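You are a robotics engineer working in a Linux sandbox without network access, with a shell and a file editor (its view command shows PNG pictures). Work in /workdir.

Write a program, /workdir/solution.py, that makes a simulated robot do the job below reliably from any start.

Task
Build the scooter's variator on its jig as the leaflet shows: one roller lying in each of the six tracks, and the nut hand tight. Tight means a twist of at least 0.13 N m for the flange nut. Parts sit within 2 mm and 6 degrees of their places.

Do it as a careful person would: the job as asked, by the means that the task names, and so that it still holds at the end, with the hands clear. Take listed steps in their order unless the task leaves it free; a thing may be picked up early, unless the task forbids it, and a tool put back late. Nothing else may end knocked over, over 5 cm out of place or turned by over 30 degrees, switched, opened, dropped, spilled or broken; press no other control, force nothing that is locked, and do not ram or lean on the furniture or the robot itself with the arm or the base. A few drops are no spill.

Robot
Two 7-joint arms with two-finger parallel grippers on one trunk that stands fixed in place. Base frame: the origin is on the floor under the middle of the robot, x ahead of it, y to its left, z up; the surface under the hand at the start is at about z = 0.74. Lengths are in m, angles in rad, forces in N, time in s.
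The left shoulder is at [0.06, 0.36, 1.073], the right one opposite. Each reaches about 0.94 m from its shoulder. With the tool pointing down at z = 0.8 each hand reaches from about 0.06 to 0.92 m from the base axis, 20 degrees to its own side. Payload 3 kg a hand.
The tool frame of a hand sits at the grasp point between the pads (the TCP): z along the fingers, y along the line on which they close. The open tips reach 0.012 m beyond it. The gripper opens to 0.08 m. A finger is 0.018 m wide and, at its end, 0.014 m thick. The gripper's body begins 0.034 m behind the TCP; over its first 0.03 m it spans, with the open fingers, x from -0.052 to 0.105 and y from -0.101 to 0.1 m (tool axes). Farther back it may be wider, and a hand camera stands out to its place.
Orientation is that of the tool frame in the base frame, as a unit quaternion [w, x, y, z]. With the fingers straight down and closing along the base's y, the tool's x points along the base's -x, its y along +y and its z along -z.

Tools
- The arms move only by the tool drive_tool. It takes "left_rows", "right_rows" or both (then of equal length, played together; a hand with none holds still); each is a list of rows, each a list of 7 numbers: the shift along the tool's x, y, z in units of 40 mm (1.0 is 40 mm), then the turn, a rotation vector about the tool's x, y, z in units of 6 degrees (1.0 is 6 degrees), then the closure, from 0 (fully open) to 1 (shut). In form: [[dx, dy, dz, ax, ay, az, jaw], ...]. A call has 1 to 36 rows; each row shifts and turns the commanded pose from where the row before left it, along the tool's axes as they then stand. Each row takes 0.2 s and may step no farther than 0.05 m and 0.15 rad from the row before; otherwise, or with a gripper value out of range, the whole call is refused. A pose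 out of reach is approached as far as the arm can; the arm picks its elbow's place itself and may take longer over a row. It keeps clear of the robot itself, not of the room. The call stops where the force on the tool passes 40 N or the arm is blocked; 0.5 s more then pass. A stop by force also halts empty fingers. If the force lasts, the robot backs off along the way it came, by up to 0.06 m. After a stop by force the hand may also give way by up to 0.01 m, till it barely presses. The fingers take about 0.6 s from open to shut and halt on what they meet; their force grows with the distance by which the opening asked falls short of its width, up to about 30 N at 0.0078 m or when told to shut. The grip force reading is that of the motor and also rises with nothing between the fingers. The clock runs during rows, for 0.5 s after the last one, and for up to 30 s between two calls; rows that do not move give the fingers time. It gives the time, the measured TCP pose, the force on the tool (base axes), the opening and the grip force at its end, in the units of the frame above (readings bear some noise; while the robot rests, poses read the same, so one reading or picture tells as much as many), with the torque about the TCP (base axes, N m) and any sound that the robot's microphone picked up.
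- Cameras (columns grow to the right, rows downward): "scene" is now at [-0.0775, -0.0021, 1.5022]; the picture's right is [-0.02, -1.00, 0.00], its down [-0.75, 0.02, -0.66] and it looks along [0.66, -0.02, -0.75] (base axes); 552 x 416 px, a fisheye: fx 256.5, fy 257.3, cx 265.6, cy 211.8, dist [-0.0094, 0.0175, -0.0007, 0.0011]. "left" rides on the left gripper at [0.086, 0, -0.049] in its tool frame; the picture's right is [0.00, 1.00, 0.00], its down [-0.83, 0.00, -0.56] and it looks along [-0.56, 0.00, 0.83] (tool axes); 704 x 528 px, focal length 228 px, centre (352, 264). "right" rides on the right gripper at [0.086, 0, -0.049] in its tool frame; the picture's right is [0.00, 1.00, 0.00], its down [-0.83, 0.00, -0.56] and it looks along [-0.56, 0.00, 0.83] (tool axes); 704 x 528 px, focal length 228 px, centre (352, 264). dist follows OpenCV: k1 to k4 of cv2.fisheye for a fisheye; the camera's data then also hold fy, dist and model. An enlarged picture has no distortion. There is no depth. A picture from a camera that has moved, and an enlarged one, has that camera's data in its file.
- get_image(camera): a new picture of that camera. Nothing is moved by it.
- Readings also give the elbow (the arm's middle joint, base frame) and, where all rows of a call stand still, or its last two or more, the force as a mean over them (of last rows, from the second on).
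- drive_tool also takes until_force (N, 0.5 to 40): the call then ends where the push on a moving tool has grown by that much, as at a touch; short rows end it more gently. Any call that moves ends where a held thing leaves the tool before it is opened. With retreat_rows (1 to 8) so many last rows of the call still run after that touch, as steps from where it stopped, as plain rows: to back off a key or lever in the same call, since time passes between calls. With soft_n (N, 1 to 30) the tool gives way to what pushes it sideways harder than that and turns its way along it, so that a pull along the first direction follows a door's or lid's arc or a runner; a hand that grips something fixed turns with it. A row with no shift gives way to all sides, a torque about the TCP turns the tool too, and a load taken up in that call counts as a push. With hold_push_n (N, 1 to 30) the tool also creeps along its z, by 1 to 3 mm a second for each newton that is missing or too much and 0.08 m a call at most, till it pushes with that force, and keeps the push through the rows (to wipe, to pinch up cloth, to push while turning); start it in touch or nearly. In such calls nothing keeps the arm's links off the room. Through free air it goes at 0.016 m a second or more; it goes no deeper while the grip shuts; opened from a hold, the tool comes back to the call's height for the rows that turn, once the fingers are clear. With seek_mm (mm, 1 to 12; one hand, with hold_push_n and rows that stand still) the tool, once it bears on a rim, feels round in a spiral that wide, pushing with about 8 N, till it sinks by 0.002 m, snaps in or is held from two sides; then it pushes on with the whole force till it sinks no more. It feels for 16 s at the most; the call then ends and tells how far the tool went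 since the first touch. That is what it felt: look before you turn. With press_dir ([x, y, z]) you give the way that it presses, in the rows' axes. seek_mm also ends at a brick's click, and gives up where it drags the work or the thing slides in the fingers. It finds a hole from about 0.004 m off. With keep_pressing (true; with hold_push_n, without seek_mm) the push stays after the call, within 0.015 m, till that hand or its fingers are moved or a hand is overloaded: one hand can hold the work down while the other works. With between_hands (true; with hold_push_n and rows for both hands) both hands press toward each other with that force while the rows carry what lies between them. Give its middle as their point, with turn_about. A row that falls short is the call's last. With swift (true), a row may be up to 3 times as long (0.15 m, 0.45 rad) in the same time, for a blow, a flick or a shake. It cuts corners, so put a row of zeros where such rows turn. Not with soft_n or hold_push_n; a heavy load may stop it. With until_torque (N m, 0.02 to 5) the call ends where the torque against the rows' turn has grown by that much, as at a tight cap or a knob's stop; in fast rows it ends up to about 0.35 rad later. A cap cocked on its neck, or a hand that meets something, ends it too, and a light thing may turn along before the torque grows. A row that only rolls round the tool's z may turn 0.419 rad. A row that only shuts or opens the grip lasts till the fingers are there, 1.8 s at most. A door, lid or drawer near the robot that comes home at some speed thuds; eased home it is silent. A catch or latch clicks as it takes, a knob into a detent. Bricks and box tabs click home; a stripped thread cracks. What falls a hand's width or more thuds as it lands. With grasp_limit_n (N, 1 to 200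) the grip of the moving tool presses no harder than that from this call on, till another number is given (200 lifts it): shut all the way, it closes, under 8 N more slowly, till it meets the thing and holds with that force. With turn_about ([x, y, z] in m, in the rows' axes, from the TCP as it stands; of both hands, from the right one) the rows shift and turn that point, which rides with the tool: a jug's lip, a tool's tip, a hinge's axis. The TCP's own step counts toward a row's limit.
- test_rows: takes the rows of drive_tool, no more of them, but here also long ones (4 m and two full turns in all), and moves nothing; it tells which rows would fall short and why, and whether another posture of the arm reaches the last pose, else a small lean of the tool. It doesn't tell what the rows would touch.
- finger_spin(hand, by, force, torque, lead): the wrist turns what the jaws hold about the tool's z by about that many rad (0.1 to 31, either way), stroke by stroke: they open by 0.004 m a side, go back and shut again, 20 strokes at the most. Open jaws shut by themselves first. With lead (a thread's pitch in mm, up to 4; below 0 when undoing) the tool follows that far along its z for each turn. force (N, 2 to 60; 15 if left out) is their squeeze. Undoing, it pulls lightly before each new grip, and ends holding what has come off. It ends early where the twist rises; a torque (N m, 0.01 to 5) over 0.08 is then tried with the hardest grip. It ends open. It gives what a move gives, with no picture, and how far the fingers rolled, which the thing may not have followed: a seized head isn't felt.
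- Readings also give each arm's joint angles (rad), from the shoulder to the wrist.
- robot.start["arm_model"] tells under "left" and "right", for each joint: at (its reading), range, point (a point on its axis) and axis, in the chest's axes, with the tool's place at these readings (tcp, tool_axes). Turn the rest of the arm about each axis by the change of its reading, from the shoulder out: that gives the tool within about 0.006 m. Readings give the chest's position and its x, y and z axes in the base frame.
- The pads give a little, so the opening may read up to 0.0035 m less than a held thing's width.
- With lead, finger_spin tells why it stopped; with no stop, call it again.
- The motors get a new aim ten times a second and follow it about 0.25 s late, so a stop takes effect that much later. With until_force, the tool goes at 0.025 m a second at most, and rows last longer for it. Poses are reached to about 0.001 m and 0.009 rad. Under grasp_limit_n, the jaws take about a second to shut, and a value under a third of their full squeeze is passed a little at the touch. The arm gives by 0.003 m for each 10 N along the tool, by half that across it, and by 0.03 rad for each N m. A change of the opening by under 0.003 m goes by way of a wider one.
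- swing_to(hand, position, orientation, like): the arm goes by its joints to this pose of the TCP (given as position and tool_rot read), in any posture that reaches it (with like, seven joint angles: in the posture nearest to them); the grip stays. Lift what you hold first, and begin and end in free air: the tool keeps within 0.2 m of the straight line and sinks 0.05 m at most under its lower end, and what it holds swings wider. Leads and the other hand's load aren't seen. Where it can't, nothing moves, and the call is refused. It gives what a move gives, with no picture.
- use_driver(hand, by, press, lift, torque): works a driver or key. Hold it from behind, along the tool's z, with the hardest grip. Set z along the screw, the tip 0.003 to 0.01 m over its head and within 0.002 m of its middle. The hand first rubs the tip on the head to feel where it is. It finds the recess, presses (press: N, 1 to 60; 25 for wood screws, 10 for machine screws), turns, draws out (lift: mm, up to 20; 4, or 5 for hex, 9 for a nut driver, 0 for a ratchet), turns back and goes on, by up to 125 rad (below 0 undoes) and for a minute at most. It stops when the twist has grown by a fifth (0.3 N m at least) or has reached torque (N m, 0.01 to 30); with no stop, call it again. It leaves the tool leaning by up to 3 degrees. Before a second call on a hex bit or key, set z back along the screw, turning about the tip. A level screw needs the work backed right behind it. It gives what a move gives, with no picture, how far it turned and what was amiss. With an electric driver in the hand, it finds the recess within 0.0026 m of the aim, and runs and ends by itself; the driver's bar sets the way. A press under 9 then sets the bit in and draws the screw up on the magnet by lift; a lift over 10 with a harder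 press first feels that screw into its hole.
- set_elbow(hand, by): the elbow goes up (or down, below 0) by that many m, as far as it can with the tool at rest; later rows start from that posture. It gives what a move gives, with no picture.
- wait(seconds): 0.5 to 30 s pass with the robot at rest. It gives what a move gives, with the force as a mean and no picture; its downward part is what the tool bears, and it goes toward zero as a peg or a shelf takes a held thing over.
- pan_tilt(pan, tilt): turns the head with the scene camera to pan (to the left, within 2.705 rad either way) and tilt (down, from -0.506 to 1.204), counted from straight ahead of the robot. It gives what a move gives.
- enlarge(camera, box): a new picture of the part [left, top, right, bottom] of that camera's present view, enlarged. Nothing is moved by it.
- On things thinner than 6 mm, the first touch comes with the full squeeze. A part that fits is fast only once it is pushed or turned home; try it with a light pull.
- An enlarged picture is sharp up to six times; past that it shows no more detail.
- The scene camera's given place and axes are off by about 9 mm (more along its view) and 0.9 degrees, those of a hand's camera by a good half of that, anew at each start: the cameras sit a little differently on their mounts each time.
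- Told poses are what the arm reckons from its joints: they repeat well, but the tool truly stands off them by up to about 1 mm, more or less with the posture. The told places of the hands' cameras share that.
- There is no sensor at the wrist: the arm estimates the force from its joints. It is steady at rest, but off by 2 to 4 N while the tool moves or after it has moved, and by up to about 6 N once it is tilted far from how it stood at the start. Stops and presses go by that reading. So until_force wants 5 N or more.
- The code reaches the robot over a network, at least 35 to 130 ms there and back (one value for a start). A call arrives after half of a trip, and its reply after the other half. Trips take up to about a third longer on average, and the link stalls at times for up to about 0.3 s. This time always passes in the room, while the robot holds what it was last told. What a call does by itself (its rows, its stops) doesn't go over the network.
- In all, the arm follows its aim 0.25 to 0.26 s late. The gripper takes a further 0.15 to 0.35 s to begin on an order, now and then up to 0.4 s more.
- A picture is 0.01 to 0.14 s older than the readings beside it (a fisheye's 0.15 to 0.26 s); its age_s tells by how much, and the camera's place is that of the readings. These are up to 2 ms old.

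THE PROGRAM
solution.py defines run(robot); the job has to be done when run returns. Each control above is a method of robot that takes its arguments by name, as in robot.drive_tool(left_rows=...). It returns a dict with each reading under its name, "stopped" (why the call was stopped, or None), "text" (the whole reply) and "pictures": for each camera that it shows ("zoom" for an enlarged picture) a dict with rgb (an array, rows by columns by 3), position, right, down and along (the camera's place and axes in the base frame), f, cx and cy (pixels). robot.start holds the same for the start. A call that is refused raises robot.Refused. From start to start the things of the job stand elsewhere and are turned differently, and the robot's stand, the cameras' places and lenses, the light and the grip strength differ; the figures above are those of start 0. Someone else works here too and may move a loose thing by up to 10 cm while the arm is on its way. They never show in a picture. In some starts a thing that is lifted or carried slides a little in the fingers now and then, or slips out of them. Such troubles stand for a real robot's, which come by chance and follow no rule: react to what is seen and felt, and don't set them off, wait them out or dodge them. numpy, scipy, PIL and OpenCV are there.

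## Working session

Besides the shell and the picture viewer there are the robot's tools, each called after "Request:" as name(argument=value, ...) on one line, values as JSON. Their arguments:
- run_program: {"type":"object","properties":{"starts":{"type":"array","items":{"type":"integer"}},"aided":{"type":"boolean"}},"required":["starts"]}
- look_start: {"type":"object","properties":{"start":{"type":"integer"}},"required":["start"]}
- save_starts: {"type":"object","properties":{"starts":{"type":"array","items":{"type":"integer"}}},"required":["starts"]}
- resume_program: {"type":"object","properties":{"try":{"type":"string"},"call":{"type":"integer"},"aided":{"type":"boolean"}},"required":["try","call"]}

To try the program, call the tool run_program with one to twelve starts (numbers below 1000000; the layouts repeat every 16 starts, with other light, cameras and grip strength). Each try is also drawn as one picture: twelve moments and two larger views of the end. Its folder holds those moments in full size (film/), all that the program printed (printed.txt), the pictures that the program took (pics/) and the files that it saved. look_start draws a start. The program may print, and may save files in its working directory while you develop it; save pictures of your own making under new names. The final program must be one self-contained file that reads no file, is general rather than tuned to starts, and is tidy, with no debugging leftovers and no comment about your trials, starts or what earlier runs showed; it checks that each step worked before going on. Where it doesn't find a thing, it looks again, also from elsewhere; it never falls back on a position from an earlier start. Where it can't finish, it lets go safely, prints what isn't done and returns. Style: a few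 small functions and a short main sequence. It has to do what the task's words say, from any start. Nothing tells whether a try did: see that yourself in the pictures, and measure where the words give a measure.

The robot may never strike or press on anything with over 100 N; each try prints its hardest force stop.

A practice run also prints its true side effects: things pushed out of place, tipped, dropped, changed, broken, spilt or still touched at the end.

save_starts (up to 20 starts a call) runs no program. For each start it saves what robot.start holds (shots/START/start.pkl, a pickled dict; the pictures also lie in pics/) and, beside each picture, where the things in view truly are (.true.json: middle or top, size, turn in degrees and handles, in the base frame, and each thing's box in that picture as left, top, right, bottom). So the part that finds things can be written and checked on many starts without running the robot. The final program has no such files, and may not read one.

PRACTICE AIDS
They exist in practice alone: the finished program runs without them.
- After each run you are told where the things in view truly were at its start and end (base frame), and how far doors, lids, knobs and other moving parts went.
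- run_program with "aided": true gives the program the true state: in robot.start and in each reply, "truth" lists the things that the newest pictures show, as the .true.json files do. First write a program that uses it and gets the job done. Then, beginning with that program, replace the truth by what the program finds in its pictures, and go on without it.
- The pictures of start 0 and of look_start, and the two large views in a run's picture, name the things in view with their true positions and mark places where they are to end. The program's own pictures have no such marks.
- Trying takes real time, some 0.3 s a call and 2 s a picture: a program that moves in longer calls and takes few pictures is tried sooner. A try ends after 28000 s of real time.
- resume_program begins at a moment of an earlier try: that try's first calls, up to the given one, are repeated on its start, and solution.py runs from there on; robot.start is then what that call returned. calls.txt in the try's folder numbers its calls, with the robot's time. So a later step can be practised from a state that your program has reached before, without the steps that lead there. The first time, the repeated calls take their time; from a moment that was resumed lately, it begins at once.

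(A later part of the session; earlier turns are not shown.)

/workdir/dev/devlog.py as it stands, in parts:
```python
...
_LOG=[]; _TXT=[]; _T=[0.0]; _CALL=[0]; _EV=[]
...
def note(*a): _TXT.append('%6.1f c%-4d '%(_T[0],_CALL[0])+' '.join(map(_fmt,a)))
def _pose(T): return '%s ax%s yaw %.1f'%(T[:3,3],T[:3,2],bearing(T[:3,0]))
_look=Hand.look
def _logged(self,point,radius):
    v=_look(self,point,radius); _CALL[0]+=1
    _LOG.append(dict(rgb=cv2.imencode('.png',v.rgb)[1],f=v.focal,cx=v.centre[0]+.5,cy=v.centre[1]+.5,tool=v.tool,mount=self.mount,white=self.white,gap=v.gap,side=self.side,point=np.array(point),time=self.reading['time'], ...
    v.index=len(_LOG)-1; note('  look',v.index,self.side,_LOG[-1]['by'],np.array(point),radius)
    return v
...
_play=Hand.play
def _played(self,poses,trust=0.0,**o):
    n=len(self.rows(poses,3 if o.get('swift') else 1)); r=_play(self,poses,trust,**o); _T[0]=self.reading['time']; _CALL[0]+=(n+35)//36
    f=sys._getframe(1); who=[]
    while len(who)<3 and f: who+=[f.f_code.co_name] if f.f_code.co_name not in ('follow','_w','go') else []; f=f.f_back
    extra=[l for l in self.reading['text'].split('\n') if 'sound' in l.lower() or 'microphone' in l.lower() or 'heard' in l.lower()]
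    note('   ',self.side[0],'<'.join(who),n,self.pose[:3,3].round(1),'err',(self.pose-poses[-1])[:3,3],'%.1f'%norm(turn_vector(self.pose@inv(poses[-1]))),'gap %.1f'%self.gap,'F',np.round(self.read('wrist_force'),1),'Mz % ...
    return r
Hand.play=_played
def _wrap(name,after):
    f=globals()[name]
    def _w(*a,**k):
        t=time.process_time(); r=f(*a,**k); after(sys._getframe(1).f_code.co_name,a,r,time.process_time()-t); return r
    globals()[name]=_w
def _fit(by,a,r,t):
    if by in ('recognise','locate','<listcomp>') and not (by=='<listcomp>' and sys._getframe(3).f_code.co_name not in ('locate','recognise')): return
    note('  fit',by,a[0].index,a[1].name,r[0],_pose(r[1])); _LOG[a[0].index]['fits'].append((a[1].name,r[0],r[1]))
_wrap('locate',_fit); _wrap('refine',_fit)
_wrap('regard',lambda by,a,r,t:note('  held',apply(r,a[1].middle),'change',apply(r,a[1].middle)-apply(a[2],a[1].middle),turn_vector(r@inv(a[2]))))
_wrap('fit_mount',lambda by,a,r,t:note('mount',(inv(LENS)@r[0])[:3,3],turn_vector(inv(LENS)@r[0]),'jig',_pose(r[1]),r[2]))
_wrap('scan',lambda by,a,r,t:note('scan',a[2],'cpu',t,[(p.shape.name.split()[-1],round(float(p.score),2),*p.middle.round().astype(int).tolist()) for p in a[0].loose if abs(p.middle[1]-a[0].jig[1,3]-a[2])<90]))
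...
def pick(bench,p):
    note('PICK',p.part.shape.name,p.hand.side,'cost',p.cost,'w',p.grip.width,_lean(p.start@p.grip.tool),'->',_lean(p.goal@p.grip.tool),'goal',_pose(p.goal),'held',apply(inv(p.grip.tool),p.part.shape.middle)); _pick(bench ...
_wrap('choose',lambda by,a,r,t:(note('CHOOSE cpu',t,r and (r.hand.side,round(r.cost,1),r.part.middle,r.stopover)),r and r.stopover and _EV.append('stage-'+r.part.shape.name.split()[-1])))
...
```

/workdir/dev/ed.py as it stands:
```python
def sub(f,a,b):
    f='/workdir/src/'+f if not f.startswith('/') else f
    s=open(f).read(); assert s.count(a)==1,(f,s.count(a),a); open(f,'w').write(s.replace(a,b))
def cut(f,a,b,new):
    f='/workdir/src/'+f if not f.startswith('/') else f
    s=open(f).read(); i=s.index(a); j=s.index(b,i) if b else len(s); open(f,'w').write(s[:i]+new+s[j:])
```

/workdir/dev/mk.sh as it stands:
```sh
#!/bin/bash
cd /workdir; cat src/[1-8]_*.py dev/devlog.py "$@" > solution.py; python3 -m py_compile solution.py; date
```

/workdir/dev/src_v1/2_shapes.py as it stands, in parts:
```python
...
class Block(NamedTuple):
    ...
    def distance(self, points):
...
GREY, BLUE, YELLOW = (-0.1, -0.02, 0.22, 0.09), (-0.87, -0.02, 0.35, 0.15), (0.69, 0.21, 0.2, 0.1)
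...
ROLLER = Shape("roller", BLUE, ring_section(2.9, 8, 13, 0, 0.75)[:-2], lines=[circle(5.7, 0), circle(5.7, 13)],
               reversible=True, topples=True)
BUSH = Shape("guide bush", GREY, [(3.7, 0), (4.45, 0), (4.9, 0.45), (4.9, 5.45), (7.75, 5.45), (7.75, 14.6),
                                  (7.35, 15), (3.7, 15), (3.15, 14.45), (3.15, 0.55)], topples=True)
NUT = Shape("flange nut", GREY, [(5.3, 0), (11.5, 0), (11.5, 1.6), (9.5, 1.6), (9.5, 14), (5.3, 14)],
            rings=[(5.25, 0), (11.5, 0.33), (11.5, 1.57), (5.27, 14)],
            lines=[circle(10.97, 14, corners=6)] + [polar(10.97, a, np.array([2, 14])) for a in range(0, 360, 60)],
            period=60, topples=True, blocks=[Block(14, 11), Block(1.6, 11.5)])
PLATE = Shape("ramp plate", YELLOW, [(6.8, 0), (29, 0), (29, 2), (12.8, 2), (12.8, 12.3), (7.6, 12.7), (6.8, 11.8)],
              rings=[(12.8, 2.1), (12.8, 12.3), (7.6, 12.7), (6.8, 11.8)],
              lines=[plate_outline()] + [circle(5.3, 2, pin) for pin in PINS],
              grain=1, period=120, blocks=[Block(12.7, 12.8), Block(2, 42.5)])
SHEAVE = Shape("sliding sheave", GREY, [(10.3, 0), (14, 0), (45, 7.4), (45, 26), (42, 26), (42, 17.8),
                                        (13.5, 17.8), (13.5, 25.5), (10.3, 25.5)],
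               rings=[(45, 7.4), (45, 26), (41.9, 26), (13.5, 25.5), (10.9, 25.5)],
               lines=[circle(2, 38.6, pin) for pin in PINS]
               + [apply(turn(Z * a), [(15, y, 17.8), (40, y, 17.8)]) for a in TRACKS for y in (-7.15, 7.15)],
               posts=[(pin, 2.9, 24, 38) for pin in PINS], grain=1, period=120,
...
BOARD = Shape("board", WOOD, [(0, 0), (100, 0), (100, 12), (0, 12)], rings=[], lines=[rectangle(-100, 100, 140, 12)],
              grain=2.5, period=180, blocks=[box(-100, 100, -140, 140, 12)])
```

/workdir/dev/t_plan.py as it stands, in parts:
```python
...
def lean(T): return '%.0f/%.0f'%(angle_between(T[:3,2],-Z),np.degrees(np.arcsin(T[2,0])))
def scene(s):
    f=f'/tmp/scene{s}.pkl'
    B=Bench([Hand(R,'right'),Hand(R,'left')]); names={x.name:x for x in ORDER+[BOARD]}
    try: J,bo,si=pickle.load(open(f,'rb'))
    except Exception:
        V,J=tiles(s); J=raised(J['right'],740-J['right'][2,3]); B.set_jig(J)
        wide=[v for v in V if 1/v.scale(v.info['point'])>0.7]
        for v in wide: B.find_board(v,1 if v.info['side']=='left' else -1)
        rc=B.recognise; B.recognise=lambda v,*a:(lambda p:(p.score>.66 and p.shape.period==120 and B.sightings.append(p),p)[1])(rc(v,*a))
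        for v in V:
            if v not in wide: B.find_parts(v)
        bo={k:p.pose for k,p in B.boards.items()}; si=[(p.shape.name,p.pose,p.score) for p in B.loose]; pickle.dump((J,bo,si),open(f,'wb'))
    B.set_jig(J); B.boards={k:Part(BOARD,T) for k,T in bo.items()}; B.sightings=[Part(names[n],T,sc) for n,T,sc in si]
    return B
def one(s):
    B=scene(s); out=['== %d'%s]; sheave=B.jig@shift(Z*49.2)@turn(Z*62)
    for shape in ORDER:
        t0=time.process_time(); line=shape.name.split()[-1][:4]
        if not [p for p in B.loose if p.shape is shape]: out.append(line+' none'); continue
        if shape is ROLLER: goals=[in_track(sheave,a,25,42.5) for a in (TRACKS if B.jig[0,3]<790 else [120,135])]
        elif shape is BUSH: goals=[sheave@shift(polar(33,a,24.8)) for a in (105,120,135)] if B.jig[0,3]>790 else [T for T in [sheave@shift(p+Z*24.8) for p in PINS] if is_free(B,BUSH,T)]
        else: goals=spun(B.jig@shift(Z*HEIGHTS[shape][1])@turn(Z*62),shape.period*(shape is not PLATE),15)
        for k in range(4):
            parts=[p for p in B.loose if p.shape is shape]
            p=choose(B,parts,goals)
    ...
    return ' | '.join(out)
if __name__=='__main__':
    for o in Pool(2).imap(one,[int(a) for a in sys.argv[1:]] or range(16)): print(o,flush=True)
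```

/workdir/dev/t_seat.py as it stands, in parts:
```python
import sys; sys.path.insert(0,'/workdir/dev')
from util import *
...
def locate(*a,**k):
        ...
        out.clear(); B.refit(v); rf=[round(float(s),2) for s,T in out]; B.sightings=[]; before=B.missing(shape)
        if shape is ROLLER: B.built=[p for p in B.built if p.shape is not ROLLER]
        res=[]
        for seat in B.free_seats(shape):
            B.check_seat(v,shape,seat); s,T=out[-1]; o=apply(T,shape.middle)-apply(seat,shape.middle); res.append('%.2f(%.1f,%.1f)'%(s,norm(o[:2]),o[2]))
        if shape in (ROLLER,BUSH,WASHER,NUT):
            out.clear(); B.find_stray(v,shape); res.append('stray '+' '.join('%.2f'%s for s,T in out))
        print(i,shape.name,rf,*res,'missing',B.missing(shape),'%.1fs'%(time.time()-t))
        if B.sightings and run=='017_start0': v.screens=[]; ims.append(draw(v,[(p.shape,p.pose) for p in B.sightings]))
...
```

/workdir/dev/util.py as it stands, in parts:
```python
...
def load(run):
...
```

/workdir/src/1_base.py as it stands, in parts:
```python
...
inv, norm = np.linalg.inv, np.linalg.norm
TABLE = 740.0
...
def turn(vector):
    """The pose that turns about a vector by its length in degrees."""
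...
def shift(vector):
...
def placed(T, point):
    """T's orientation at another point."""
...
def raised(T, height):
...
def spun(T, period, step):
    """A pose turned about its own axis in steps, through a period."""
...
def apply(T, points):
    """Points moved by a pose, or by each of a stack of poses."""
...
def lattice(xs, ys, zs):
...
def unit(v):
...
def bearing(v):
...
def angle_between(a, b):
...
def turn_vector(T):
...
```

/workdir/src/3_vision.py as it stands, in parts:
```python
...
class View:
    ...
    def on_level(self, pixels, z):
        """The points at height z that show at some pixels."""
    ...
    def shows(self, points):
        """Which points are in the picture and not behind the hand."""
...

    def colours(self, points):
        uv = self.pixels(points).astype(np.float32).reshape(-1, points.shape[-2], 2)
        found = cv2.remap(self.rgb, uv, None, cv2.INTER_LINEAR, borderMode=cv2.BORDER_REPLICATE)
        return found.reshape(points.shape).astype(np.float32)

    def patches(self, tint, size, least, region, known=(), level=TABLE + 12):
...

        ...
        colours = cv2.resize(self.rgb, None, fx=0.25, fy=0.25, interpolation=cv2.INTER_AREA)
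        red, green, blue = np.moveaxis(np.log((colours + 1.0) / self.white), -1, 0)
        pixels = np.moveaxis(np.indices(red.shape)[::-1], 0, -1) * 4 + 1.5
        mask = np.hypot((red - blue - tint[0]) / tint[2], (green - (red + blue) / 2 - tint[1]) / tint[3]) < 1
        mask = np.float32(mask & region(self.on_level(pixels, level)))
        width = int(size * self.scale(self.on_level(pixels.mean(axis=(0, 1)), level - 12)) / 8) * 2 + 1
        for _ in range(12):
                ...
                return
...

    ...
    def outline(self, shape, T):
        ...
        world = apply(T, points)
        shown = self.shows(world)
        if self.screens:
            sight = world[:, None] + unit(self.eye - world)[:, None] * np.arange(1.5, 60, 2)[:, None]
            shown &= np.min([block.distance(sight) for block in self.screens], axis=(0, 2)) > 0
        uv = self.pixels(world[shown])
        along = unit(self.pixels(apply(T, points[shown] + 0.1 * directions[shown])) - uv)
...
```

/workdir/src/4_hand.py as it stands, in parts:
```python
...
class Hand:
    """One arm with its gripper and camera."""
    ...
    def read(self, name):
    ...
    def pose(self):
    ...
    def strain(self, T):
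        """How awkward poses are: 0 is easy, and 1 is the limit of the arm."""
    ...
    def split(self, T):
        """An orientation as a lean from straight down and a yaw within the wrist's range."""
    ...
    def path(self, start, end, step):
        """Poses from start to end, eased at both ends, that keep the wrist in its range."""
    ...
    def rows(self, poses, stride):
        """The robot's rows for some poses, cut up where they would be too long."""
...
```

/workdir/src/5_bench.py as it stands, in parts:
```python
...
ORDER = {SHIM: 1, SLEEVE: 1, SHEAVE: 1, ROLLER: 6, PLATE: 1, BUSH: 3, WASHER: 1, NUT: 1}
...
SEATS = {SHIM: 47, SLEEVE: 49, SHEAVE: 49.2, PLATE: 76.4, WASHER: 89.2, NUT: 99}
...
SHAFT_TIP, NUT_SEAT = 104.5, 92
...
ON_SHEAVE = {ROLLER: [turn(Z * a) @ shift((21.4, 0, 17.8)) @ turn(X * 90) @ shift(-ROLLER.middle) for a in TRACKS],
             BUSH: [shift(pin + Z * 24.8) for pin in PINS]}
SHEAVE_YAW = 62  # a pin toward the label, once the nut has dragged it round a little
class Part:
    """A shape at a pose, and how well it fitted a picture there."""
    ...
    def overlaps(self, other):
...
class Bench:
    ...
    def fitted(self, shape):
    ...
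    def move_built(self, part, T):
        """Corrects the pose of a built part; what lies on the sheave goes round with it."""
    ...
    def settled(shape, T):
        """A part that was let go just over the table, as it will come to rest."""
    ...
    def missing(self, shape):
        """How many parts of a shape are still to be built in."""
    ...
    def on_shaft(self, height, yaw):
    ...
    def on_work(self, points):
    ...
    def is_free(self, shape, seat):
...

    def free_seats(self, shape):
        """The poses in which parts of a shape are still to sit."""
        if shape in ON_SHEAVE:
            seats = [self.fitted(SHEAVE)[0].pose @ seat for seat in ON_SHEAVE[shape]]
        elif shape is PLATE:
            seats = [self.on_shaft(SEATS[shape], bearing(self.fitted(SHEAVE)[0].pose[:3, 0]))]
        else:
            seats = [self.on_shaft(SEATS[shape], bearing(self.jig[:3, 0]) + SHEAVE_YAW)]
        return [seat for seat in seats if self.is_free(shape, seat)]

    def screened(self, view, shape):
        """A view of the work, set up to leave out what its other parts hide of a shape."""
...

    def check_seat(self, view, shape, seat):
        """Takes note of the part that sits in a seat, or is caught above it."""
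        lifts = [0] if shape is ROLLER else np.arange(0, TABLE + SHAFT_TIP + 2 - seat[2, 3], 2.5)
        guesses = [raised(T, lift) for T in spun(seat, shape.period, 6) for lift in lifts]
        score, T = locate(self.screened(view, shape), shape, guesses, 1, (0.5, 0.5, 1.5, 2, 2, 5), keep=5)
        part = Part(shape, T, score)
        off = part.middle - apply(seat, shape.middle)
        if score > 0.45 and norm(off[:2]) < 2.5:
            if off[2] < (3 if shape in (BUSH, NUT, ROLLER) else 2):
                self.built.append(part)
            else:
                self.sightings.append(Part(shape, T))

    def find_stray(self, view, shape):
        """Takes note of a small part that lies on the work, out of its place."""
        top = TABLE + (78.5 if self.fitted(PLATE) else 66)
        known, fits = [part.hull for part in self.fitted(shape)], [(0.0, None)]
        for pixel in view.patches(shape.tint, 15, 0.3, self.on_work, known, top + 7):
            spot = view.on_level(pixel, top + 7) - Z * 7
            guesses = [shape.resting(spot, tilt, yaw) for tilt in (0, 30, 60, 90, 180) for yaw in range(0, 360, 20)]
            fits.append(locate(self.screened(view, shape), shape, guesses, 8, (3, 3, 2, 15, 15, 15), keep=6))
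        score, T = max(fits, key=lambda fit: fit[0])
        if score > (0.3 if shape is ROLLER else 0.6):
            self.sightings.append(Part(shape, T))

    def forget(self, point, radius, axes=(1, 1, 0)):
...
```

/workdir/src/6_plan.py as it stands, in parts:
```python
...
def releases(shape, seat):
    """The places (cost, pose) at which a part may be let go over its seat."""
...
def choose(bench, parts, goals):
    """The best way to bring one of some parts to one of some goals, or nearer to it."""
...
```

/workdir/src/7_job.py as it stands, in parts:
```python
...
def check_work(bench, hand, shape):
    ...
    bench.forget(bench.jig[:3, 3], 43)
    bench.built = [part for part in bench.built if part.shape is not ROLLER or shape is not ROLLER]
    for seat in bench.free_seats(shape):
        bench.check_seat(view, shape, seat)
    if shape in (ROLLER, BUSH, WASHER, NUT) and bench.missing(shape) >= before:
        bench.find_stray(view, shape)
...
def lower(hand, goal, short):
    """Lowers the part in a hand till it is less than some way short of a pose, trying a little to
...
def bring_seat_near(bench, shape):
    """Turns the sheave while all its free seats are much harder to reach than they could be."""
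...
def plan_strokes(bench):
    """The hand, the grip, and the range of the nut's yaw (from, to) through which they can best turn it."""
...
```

```bash
cd /workdir && cat > /tmp/e.py <<'EOF'
import sys; sys.path.insert(0,'/workdir/dev')
from ed import *
sub('3_vision.py','''    def colours(self, points):
        uv = self.pixels(points).astype(np.float32).reshape(-1, points.shape[-2], 2)
        found = cv2.remap(self.rgb, uv, None, cv2.INTER_LINEAR, borderMode=cv2.BORDER_REPLICATE)
        return found.reshape(points.shape).astype(np.float32)
''','''    def sees(self, points):
        """Which points are shown, and not behind a screen either."""
        sight = points[:, None] + unit(self.eye - points)[:, None] * np.arange(1.5, 60, 2)[:, None]
        return np.all([self.shows(points)] + [block.distance(sight).min(axis=1) > 0 for block in self.screens], axis=0)

    def colours(self, points):
        uv = self.pixels(points).astype(np.float32)[None]
        return cv2.remap(self.rgb, uv, None, cv2.INTER_LINEAR, borderMode=cv2.BORDER_REPLICATE)[0]

    def tinted(self, colours, tint):
        """Which colours have a tint, by the light that makes the label white."""
        red, green, blue = np.moveaxis(np.log((colours + 1.0) / self.white), -1, 0)
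        return np.hypot((red - blue - tint[0]) / tint[2], (green - (red + blue) / 2 - tint[1]) / tint[3]) < 1
''')
cut('3_vision.py','''        red, green, blue = np.moveaxis(np.log((colours + 1.0) / self.white), -1, 0)
        pixels =''','''        width = int(size''','''        pixels = np.moveaxis(np.indices(colours.shape[:2])[::-1], 0, -1) * 4 + 1.5
        mask = np.float32(self.tinted(colours, tint) & region(self.on_level(pixels, level)))
''')
cut('3_vision.py','''        shown = self.shows(world)
        if self.screens''','''        uv = self.pixels(world[shown])''','''        shown = self.sees(world) if self.screens else self.shows(world)
''')
cut('5_bench.py','''    def check_seat(''','''    def find_stray(''','''    def check_seat(self, view, shape, seat):
        """Takes note of the part that sits in a seat, or is caught above it."""
        lifts = np.arange(0, TABLE + SHAFT_TIP + 2 - seat[2, 3], 2.5)
        guesses = [raised(T, lift) for T in spun(seat, shape.period, 6) for lift in lifts]
        score, T = locate(self.screened(view, shape), shape, guesses, 1, (0.5, 0.5, 1.5, 2, 2, 5), keep=5)
        off = apply(T, shape.middle) - apply(seat, shape.middle)
        if score > 0.45 and norm(off[:2]) < 2.5:
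            (self.built if off[2] < (3 if shape in (BUSH, NUT) else 2) else self.sightings).append(Part(shape, T))

    def check_track(self, view, seat):
        """Takes note of whether a roller lies in a track, if the track is in sight."""
        back = apply(seat, lattice((-3, 0, 3), [7.7], (3, 5, 8, 10)))
        seen = self.screened(view, ROLLER).sees(back)
        if seen.mean() < 0.5:
            return
        self.built = [part for part in self.built if part.shape is not ROLLER or not part.overlaps(Part(ROLLER, seat))]
        if view.tinted(view.colours(back[seen]), BLUE).mean() > 0.4:
            middle = seat @ shift(ROLLER.middle)
            guesses = [raised(middle, lift) @ turn(way) @ shift(-ROLLER.middle)
                       for way, lift in ((Y * 0, 0), (Y * 90, 3.6), (Y * 45, 5), (Y * -45, 5), (X * 90, 6.5))]
            fits = [locate(view, ROLLER, [T], 2, (1, 1, 1, 4, 4, 4)) for T in guesses]
            if fits[0][0] > max(0.3, *(score for score, _ in fits[1:])):
                self.built.append(Part(ROLLER, fits[0][1]))

''')
sub('5_bench.py','''    def free_seats(self, shape):
        """The poses in which parts of a shape are still to sit."""
        if shape in ON_SHEAVE:
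            seats = [self.fitted(SHEAVE)[0].pose @ seat for seat in ON_SHEAVE[shape]]
        elif shape is PLATE:
            seats = [self.on_shaft(SEATS[shape], bearing(self.fitted(SHEAVE)[0].pose[:3, 0]))]
        else:
            seats = [self.on_shaft(SEATS[shape], bearing(self.jig[:3, 0]) + SHEAVE_YAW)]
        return [seat for seat in seats if self.is_free(shape, seat)]
''','''    def seats(self, shape):
        """The poses in which the parts of a shape are to sit."""
        if shape in ON_SHEAVE:
            return [self.fitted(SHEAVE)[0].pose @ seat for seat in ON_SHEAVE[shape]]
        if shape is PLATE:
            return [self.on_shaft(SEATS[shape], bearing(self.fitted(SHEAVE)[0].pose[:3, 0]))]
        return [self.on_shaft(SEATS[shape], bearing(self.jig[:3, 0]) + SHEAVE_YAW)]

    def free_seats(self, shape):
        return [seat for seat in self.seats(shape) if self.is_free(shape, seat)]
''')
sub('7_job.py','''    bench.built = [part for part in bench.built if part.shape is not ROLLER or shape is not ROLLER]
    for seat in bench.free_seats(shape):
        bench.check_seat(view, shape, seat)
''','''    if shape is ROLLER:
        for seat in bench.seats(shape):
            bench.check_track(view, seat)
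    else:
        for seat in bench.free_seats(shape):
            bench.check_seat(view, shape, seat)
''')
sub('/workdir/dev/t_seat.py','''        if shape is ROLLER: B.built=[p for p in B.built if p.shape is not ROLLER]
        res=[]
        for seat in B.free_seats(shape):
''','''        res=[]
        if shape is not ROLLER: continue_=0
        for seat in B.seats(shape) if shape is ROLLER else []:
            out.clear(); B.check_track(v,seat); back=apply(seat, lattice((-3, 0, 3), [7.7], (3, 5, 8, 10))); se=v.sees(back)
            res.append('[%.1f b%.1f %s]'%(se.mean(),v.tinted(v.colours(back),BLUE).mean(),'%.2f/%.2f'%(out[0][0],max(s for s,T in out[1:])) if out else ''))
        for seat in B.free_seats(shape) if shape is not ROLLER else []:
''')
EOF
python3 /tmp/e.py && export OMP_NUM_THREADS=1 && python3 dev/t_seat.py | grep -i "roller\|017"
```

```text
017_start0
79 roller [0.85] [1.0 b0.0 ] [1.0 b0.0 ] [0.0 b0.0 ] [1.0 b0.0 ] [1.0 b0.0 ] [1.0 b1.0 0.59/0.23] stray  missing 5 0.2s
84 roller [0.82] [1.0 b0.0 ] [0.0 b0.0 ] [1.0 b0.0 ] [1.0 b0.0 ] [1.0 b1.0 0.47/0.19] [1.0 b1.0 0.65/0.19] stray  missing 4 0.2s
89 roller [0.8] [1.0 b0.0 ] [1.0 b0.0 ] [1.0 b0.3 ] [0.4 b0.0 ] [1.0 b1.0 0.59/0.28] [1.0 b1.0 0.43/0.28] stray 0.71 missing 4 0.4s
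94 roller [0.82] [1.0 b1.0 0.52/0.23] [1.0 b0.0 ] [1.0 b0.4 0.08/0.22] [0.0 b0.0 ] [1.0 b1.0 0.70/0.27] [1.0 b1.0 0.56/0.24] stray 0.61 missing 3 0.5s
99 roller [0.75] [1.0 b1.0 0.64/0.25] [1.0 b0.0 ] [1.0 b0.3 ] [1.0 b0.6 0.13/0.20] [1.0 b1.0 0.69/0.27] [0.0 b0.0 ] stray 0.59 0.68 missing 3 0.7s
104 roller [0.83] [1.0 b1.0 0.61/0.32] [0.4 b0.2 ] [1.0 b0.4 0.25/0.27] [1.0 b0.3 ] [1.0 b1.0 0.61/0.27] [1.0 b1.0 0.53/0.31] stray 0.79 0.64 missing 3 0.7s
017_start2
70 roller [0.83] [1.0 b0.0 ] [1.0 b1.0 0.58/0.18] [1.0 b0.0 ] [1.0 b0.0 ] [0.0 b0.0 ] [1.0 b0.0 ] stray  missing 5 0.2s
75 roller [0.82] [1.0 b0.0 ] [1.0 b1.0 0.65/0.14] [1.0 b1.0 0.62/0.17] [1.0 b0.0 ] [1.0 b0.0 ] [0.0 b0.0 ] stray  missing 4 0.2s
80 roller [0.8] [1.0 b1.0 0.54/0.18] [1.0 b1.0 0.53/0.19] [1.0 b1.0 0.60/0.23] [0.0 b0.0 ] [1.0 b0.0 ] [1.0 b0.0 ] stray  missing 3 0.3s
85 roller [0.78] [0.0 b0.0 ] [0.2 b0.9 ] [1.0 b1.0 0.55/0.21] [1.0 b1.0 0.51/0.22] [1.0 b0.0 ] [0.3 b0.0 ] stray  missing 2 0.2s
90 roller [0.82] [0.4 b1.0 ] [0.0 b0.0 ] [0.2 b0.9 ] [1.0 b1.0 0.51/0.16] [1.0 b1.0 0.66/0.18] [1.0 b0.0 ] stray  missing 1 0.2s
95 roller [0.85] [1.0 b1.0 0.55/0.26] [1.0 b1.0 0.53/0.27] [1.0 b1.0 0.48/0.26] [1.0 b1.0 0.48/0.35] [1.0 b1.0 0.56/0.38] [0.4 b0.4 ] stray  missing 1 0.4s
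017_start15
57 roller [0.79] [1.0 b0.0 ] [1.0 b1.0 0.51/0.18] [1.0 b0.0 ] [1.0 b0.0 ] [0.0 b0.0 ] [1.0 b0.0 ] stray  missing 5 0.2s
62 roller [0.74] [1.0 b1.0 0.45/0.18] [1.0 b1.0 0.49/0.16] [1.0 b0.0 ] [0.0 b0.0 ] [1.0 b0.0 ] [1.0 b0.0 ] stray  missing 4 0.2s
67 roller [0.79] [1.0 b1.0 0.59/0.23] [1.0 b1.0 0.54/0.14] [1.0 b1.0 0.52/0.17] [1.0 b0.0 ] [1.0 b0.0 ] [0.0 b0.0 ] stray  missing 3 0.3s
72 roller [0.79] [0.9 b1.0 0.57/0.30] [0.0 b0.0 ] [0.9 b1.0 0.52/0.28] [1.0 b0.0 ] [1.0 b1.0 0.61/0.19] [1.0 b0.0 ] stray  missing 2 0.3s
77 roller [0.76] [0.0 b0.0 ] [1.0 b1.0 0.63/0.28] [1.0 b1.0 0.47/0.23] [1.0 b1.0 0.52/0.23] [1.0 b1.0 0.54/0.22] [1.0 b0.0 ] stray  missing 1 0.3s
86 roller [0.69] [1.0 b1.0 0.49/0.17] [1.0 b1.0 0.52/0.16] [0.0 b0.0 ] [1.0 b1.0 0.56/0.23] [1.0 b1.0 0.45/0.13] [1.0 b1.0 0.35/0.16] stray  missing 0 0.4s
```

```bash
cd /workdir && cat > /tmp/e.py <<'EOF'
import sys; sys.path.insert(0,'/workdir/dev')
from ed import *
D='/workdir/dev/devlog.py'
cut(D,"def _played(","Hand.play=_played",'''def _played(self,poses,trust=0.0,**o):
    n=len(self.rows(poses,3 if o.get('swift') else 1)); r='RAISED'
    try:
        r=_play(self,poses,trust,**o); return r
    finally:
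        _T[0]=self.reading['time']
        f=sys._getframe(1); who=[]
        while len(who)<3 and f: who+=[f.f_code.co_name] if f.f_code.co_name not in ('follow','_w','go') else []; f=f.f_back
        extra=[l for l in self.reading['text'].split('\\n') if 'sound' in l.lower() or 'microphone' in l.lower() or 'heard' in l.lower()]
        note('   ',self.side[0],'<'.join(who),n,self.pose[:3,3].round(1),'err',(self.pose-poses[-1])[:3,3],'%.1f'%norm(turn_vector(self.pose@inv(poses[-1]))),'gap %.1f'%self.gap,'F',np.round(self.read('wrist_force'),1),'Mz %.2f'%self.read('wrist_torque')[2],'st %.2f'%self.strain(self.pose),('STOP '+r) if r else '',extra or '')
_call=Hand.call
def _called(self,control,**k):
    _CALL[0]+=1; return _call(self,control,**k)
Hand.call=_called
''')
sub(D,"v=_look(self,point,radius); _CALL[0]+=1","v=_look(self,point,radius)")
cut(D,"def _fit(","_wrap('locate'",'''def _fit(by,a,r,t):
    f=sys._getframe(2); chain=[]
    while f and len(chain)<3: chain+=[f.f_code.co_name] if f.f_code.co_name not in ('_w','<listcomp>','<genexpr>') else []; f=f.f_back
    if chain[0] in ('recognise','locate') or (chain[0]=='see_nut' and r[0]<.45): return
    note('  fit',chain[0],a[0].index,a[1].name,r[0],_pose(r[1])); _LOG[a[0].index]['fits'].append((a[1].name,r[0],r[1]))
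''')
cut(D,"_wrap('regard'","_wrap('fit_mount'",'''_regard=regard
def regard(hand):
    b=hand.load; r=_regard(hand); a=hand.load
    note('  held',r,a.middle,'change',a.middle-b.middle,turn_vector(a.pose@inv(b.pose))); return r
_wrap('check_work',lambda by,a,r,t:note('CHECK',a[2].name,r,'missing',a[0].missing(a[2]),[((p.middle-a[0].jig[:3,3]).round(1).tolist(),round(float(p.score),2)) for p in a[0].fitted(a[2])],'strays',[(p.shape.name,p.middle.round(1).tolist()) for p in a[0].loose if a[0].on_work(p.middle)]))
_wrap('see_nut',lambda by,a,r,t:note('NUT',*r))
_wrap('lower',lambda by,a,r,t:(note('LOWERED',r),r.any() and _EV.append('nudge-'+a[0].load.shape.name.split()[-1])))
_wrap('bring_seat_near',lambda by,a,r,t:note('bring cpu',t))
''')
sub(D,"'held',apply(inv(p.grip.tool),p.part.shape.middle));","'held',apply(inv(p.grip.tool),p.part.shape.middle),'gz %.1f'%(apply(p.goal,p.part.shape.middle)[2]-TABLE));")
P='/workdir/dev/t_plan.py'
sub(P,"ORDER+[BOARD]","list(ORDER)+[BOARD]")
cut(P,"def one(s):","if __name__",'''def fake_turn(B,angle):
    sh,=B.fitted(SHEAVE); B.move_built(sh,sh.pose@turn(Z*angle)); B.log.append('T%.0f'%angle)
import util; util.turn_sheave=fake_turn
def one(s):
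    B=scene(s); out=['== %d'%s]; B.log=[]
    for shape in [x for x in ORDER for _ in range(ORDER[x])]:
        t0=time.process_time(); line=shape.name.split()[-1][:4]; B.log=[]
        if shape in ON_SHEAVE: bring_seat_near(B,shape); line+=''.join(B.log)
        t1=time.process_time()-t0
        goals=[g for seat in B.free_seats(shape) for g in releases(shape,seat)]
        p=None
        for k in range(4):
            parts=[p for p in B.loose if p.shape is shape]
            if not parts: line+=' none'; break
            p=choose(B,parts,goals)
            if not p: line+=' NO PLAN'; B.forget(parts[0].middle,1); break
            line+=' %s%.0f %s>%s'%(p.hand.side[0],p.cost,lean(p.start@p.grip.tool),lean(p.goal@p.grip.tool))+' PINCH'*bool(p.grip.cost==0 and p.grip.width==2*shape.radius+1)
            B.forget(p.part.middle,1)
            if not p.stopover: break
            line+=' STAGE(t%.0f)'%angle_between(p.goal[:3,2],Z); B.sightings.append(B.settled(shape,p.goal))
        g=p.goal if p else goals[0][1]
        seat=min(B.free_seats(shape),key=lambda T:norm(apply(T,shape.middle)-apply(g,shape.middle)))
        if shape is ROLLER: line+=' up%.1f'%(apply(g,shape.middle)-apply(seat,shape.middle))[2]
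        if shape is SHEAVE: seat=placed(g,seat[:3,3])
        B.built.append(Part(shape,seat)); t=time.process_time()-t0; out+=[line+(' %.0f/%.0fs'%(t1,t) if t>4 else '')]*bool(not p or p.cost>8 or k>0 or shape is ROLLER or B.log)
    h,g,m,l=plan_strokes(B); out.append('strokes %s %d..%d tip %.0f'%(h.side,m,l,np.degrees(np.arcsin(g.tool[2,0]))))
    return ' | '.join(out)
''')
EOF
python3 /tmp/e.py && export OMP_NUM_THREADS=1 && ls /tmp/scene*.pkl | wc -l && time python3 dev/t_plan.py 0 2 7 15 9 12
```

```text
16
import 0.6279351711273193 {'dark shim': 110, 'bright washer': 110, 'steel sleeve': 170, 'sliding sheave': 52, 'ramp plate': 328, 'guide bush': 661, 'flange nut': 478, 'pin': 55, 'roller': 182}
== 0 | roll r4 15/15>0/0 up7.2 1/4s | roll r4 15/15>0/-0 up7.2 | roll r4 18/15>0/-0 up7.2 | roll l4 0/-0>0/-0 up7.2 | roll r7 30/30>0/-0 up7.2 | roll r8 15/-15>0/-0 up7.2 | strokes right 510..320 tip -0
== 2 | roll r4 2/-0>0/0 up7.2 1/7s | roll r4 1/-0>0/0 up7.2 1/5s | roll r4 15/15>0/0 up7.2 | roll r5 15/15>0/-0 up7.2 | roll r8 30/30>0/-0 up7.2 | roll r10 1/1>0/0 STAGE(t90) r5 0/-0>0/-0 up7.2 1/6s | nut l12 10/-10>10/-10 | strokes right 500..310 tip -0
== 7 | roll r3 1/-0>0/0 up7.2 1/6s | roll r4 15/15>0/-0 up7.2 | roll r4 15/15>0/0 up7.2 | roll r4 15/15>0/-0 up7.2 | roll r7 15/15>0/-0 up7.2 | roll r9 15/15>0/-0 up7.2 | strokes right 510..320 tip -0
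== 15 | roll r4 1/-0>0/0 up7.2 1/4s | roll r5 1/-0>0/0 up7.2 | roll r5 2/-0>0/0 up7.2 | roll r7 15/15>0/-0 up7.2 | roll r10 30/30>15/15 up9.7 | roll none up6.2 | strokes right 500..310 tip -0
== 9 | shim l8 38/38>38/38 | slee l8 38/38>38/38 | shea l15 38/38>38/38 | roll r12 1/-0>30/30 up14.0 | rollT30 r14 0/-0>30/30 up14.0 1/24s | rollT60 r14 1/-0>30/30 up14.0 1/17s | rollT60 r14 0/-0>30/30 up14.0 1/10s | rollT60 r16 30/30>30/30 up14.0 1/6s | rollT60 r28 30/30>30/30 PINCH STAGE(t90) l13 0/-0>30/30 up14.0 1/6s | plat l14 1/0>0/-0 STAGE(t0) r9 30/30>30/30 | bushT60 l7 30/30>30/30 | bushT60T60 r8 30/30>30/30 | wash l9 38/38>38/38 | strokes right 420..350 tip -38
== 12 | slee l5 0/-0>0/-0 STAGE(t0) r1 10/10>10/10 | shea l10 0/-0>0/-0 STAGE(t0) r4 10/10>10/10 | roll r4 1/-0>0/0 up7.2 0/5s | roll r4 1/-0>0/0 up7.2 | roll r5 0/-0>0/0 up7.2 | roll r6 3/-0>0/-0 up7.2 | roll r6 1/-0>15/15 up9.7 | roll r8 15/15>15/-15 up9.7 | strokes right 490..300 tip -0
real	1m55.066s
user	2m55.501s
sys	0m7.165s
```

```bash
cd /workdir && bash dev/mk.sh
```

```text
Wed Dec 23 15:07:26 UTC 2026
```

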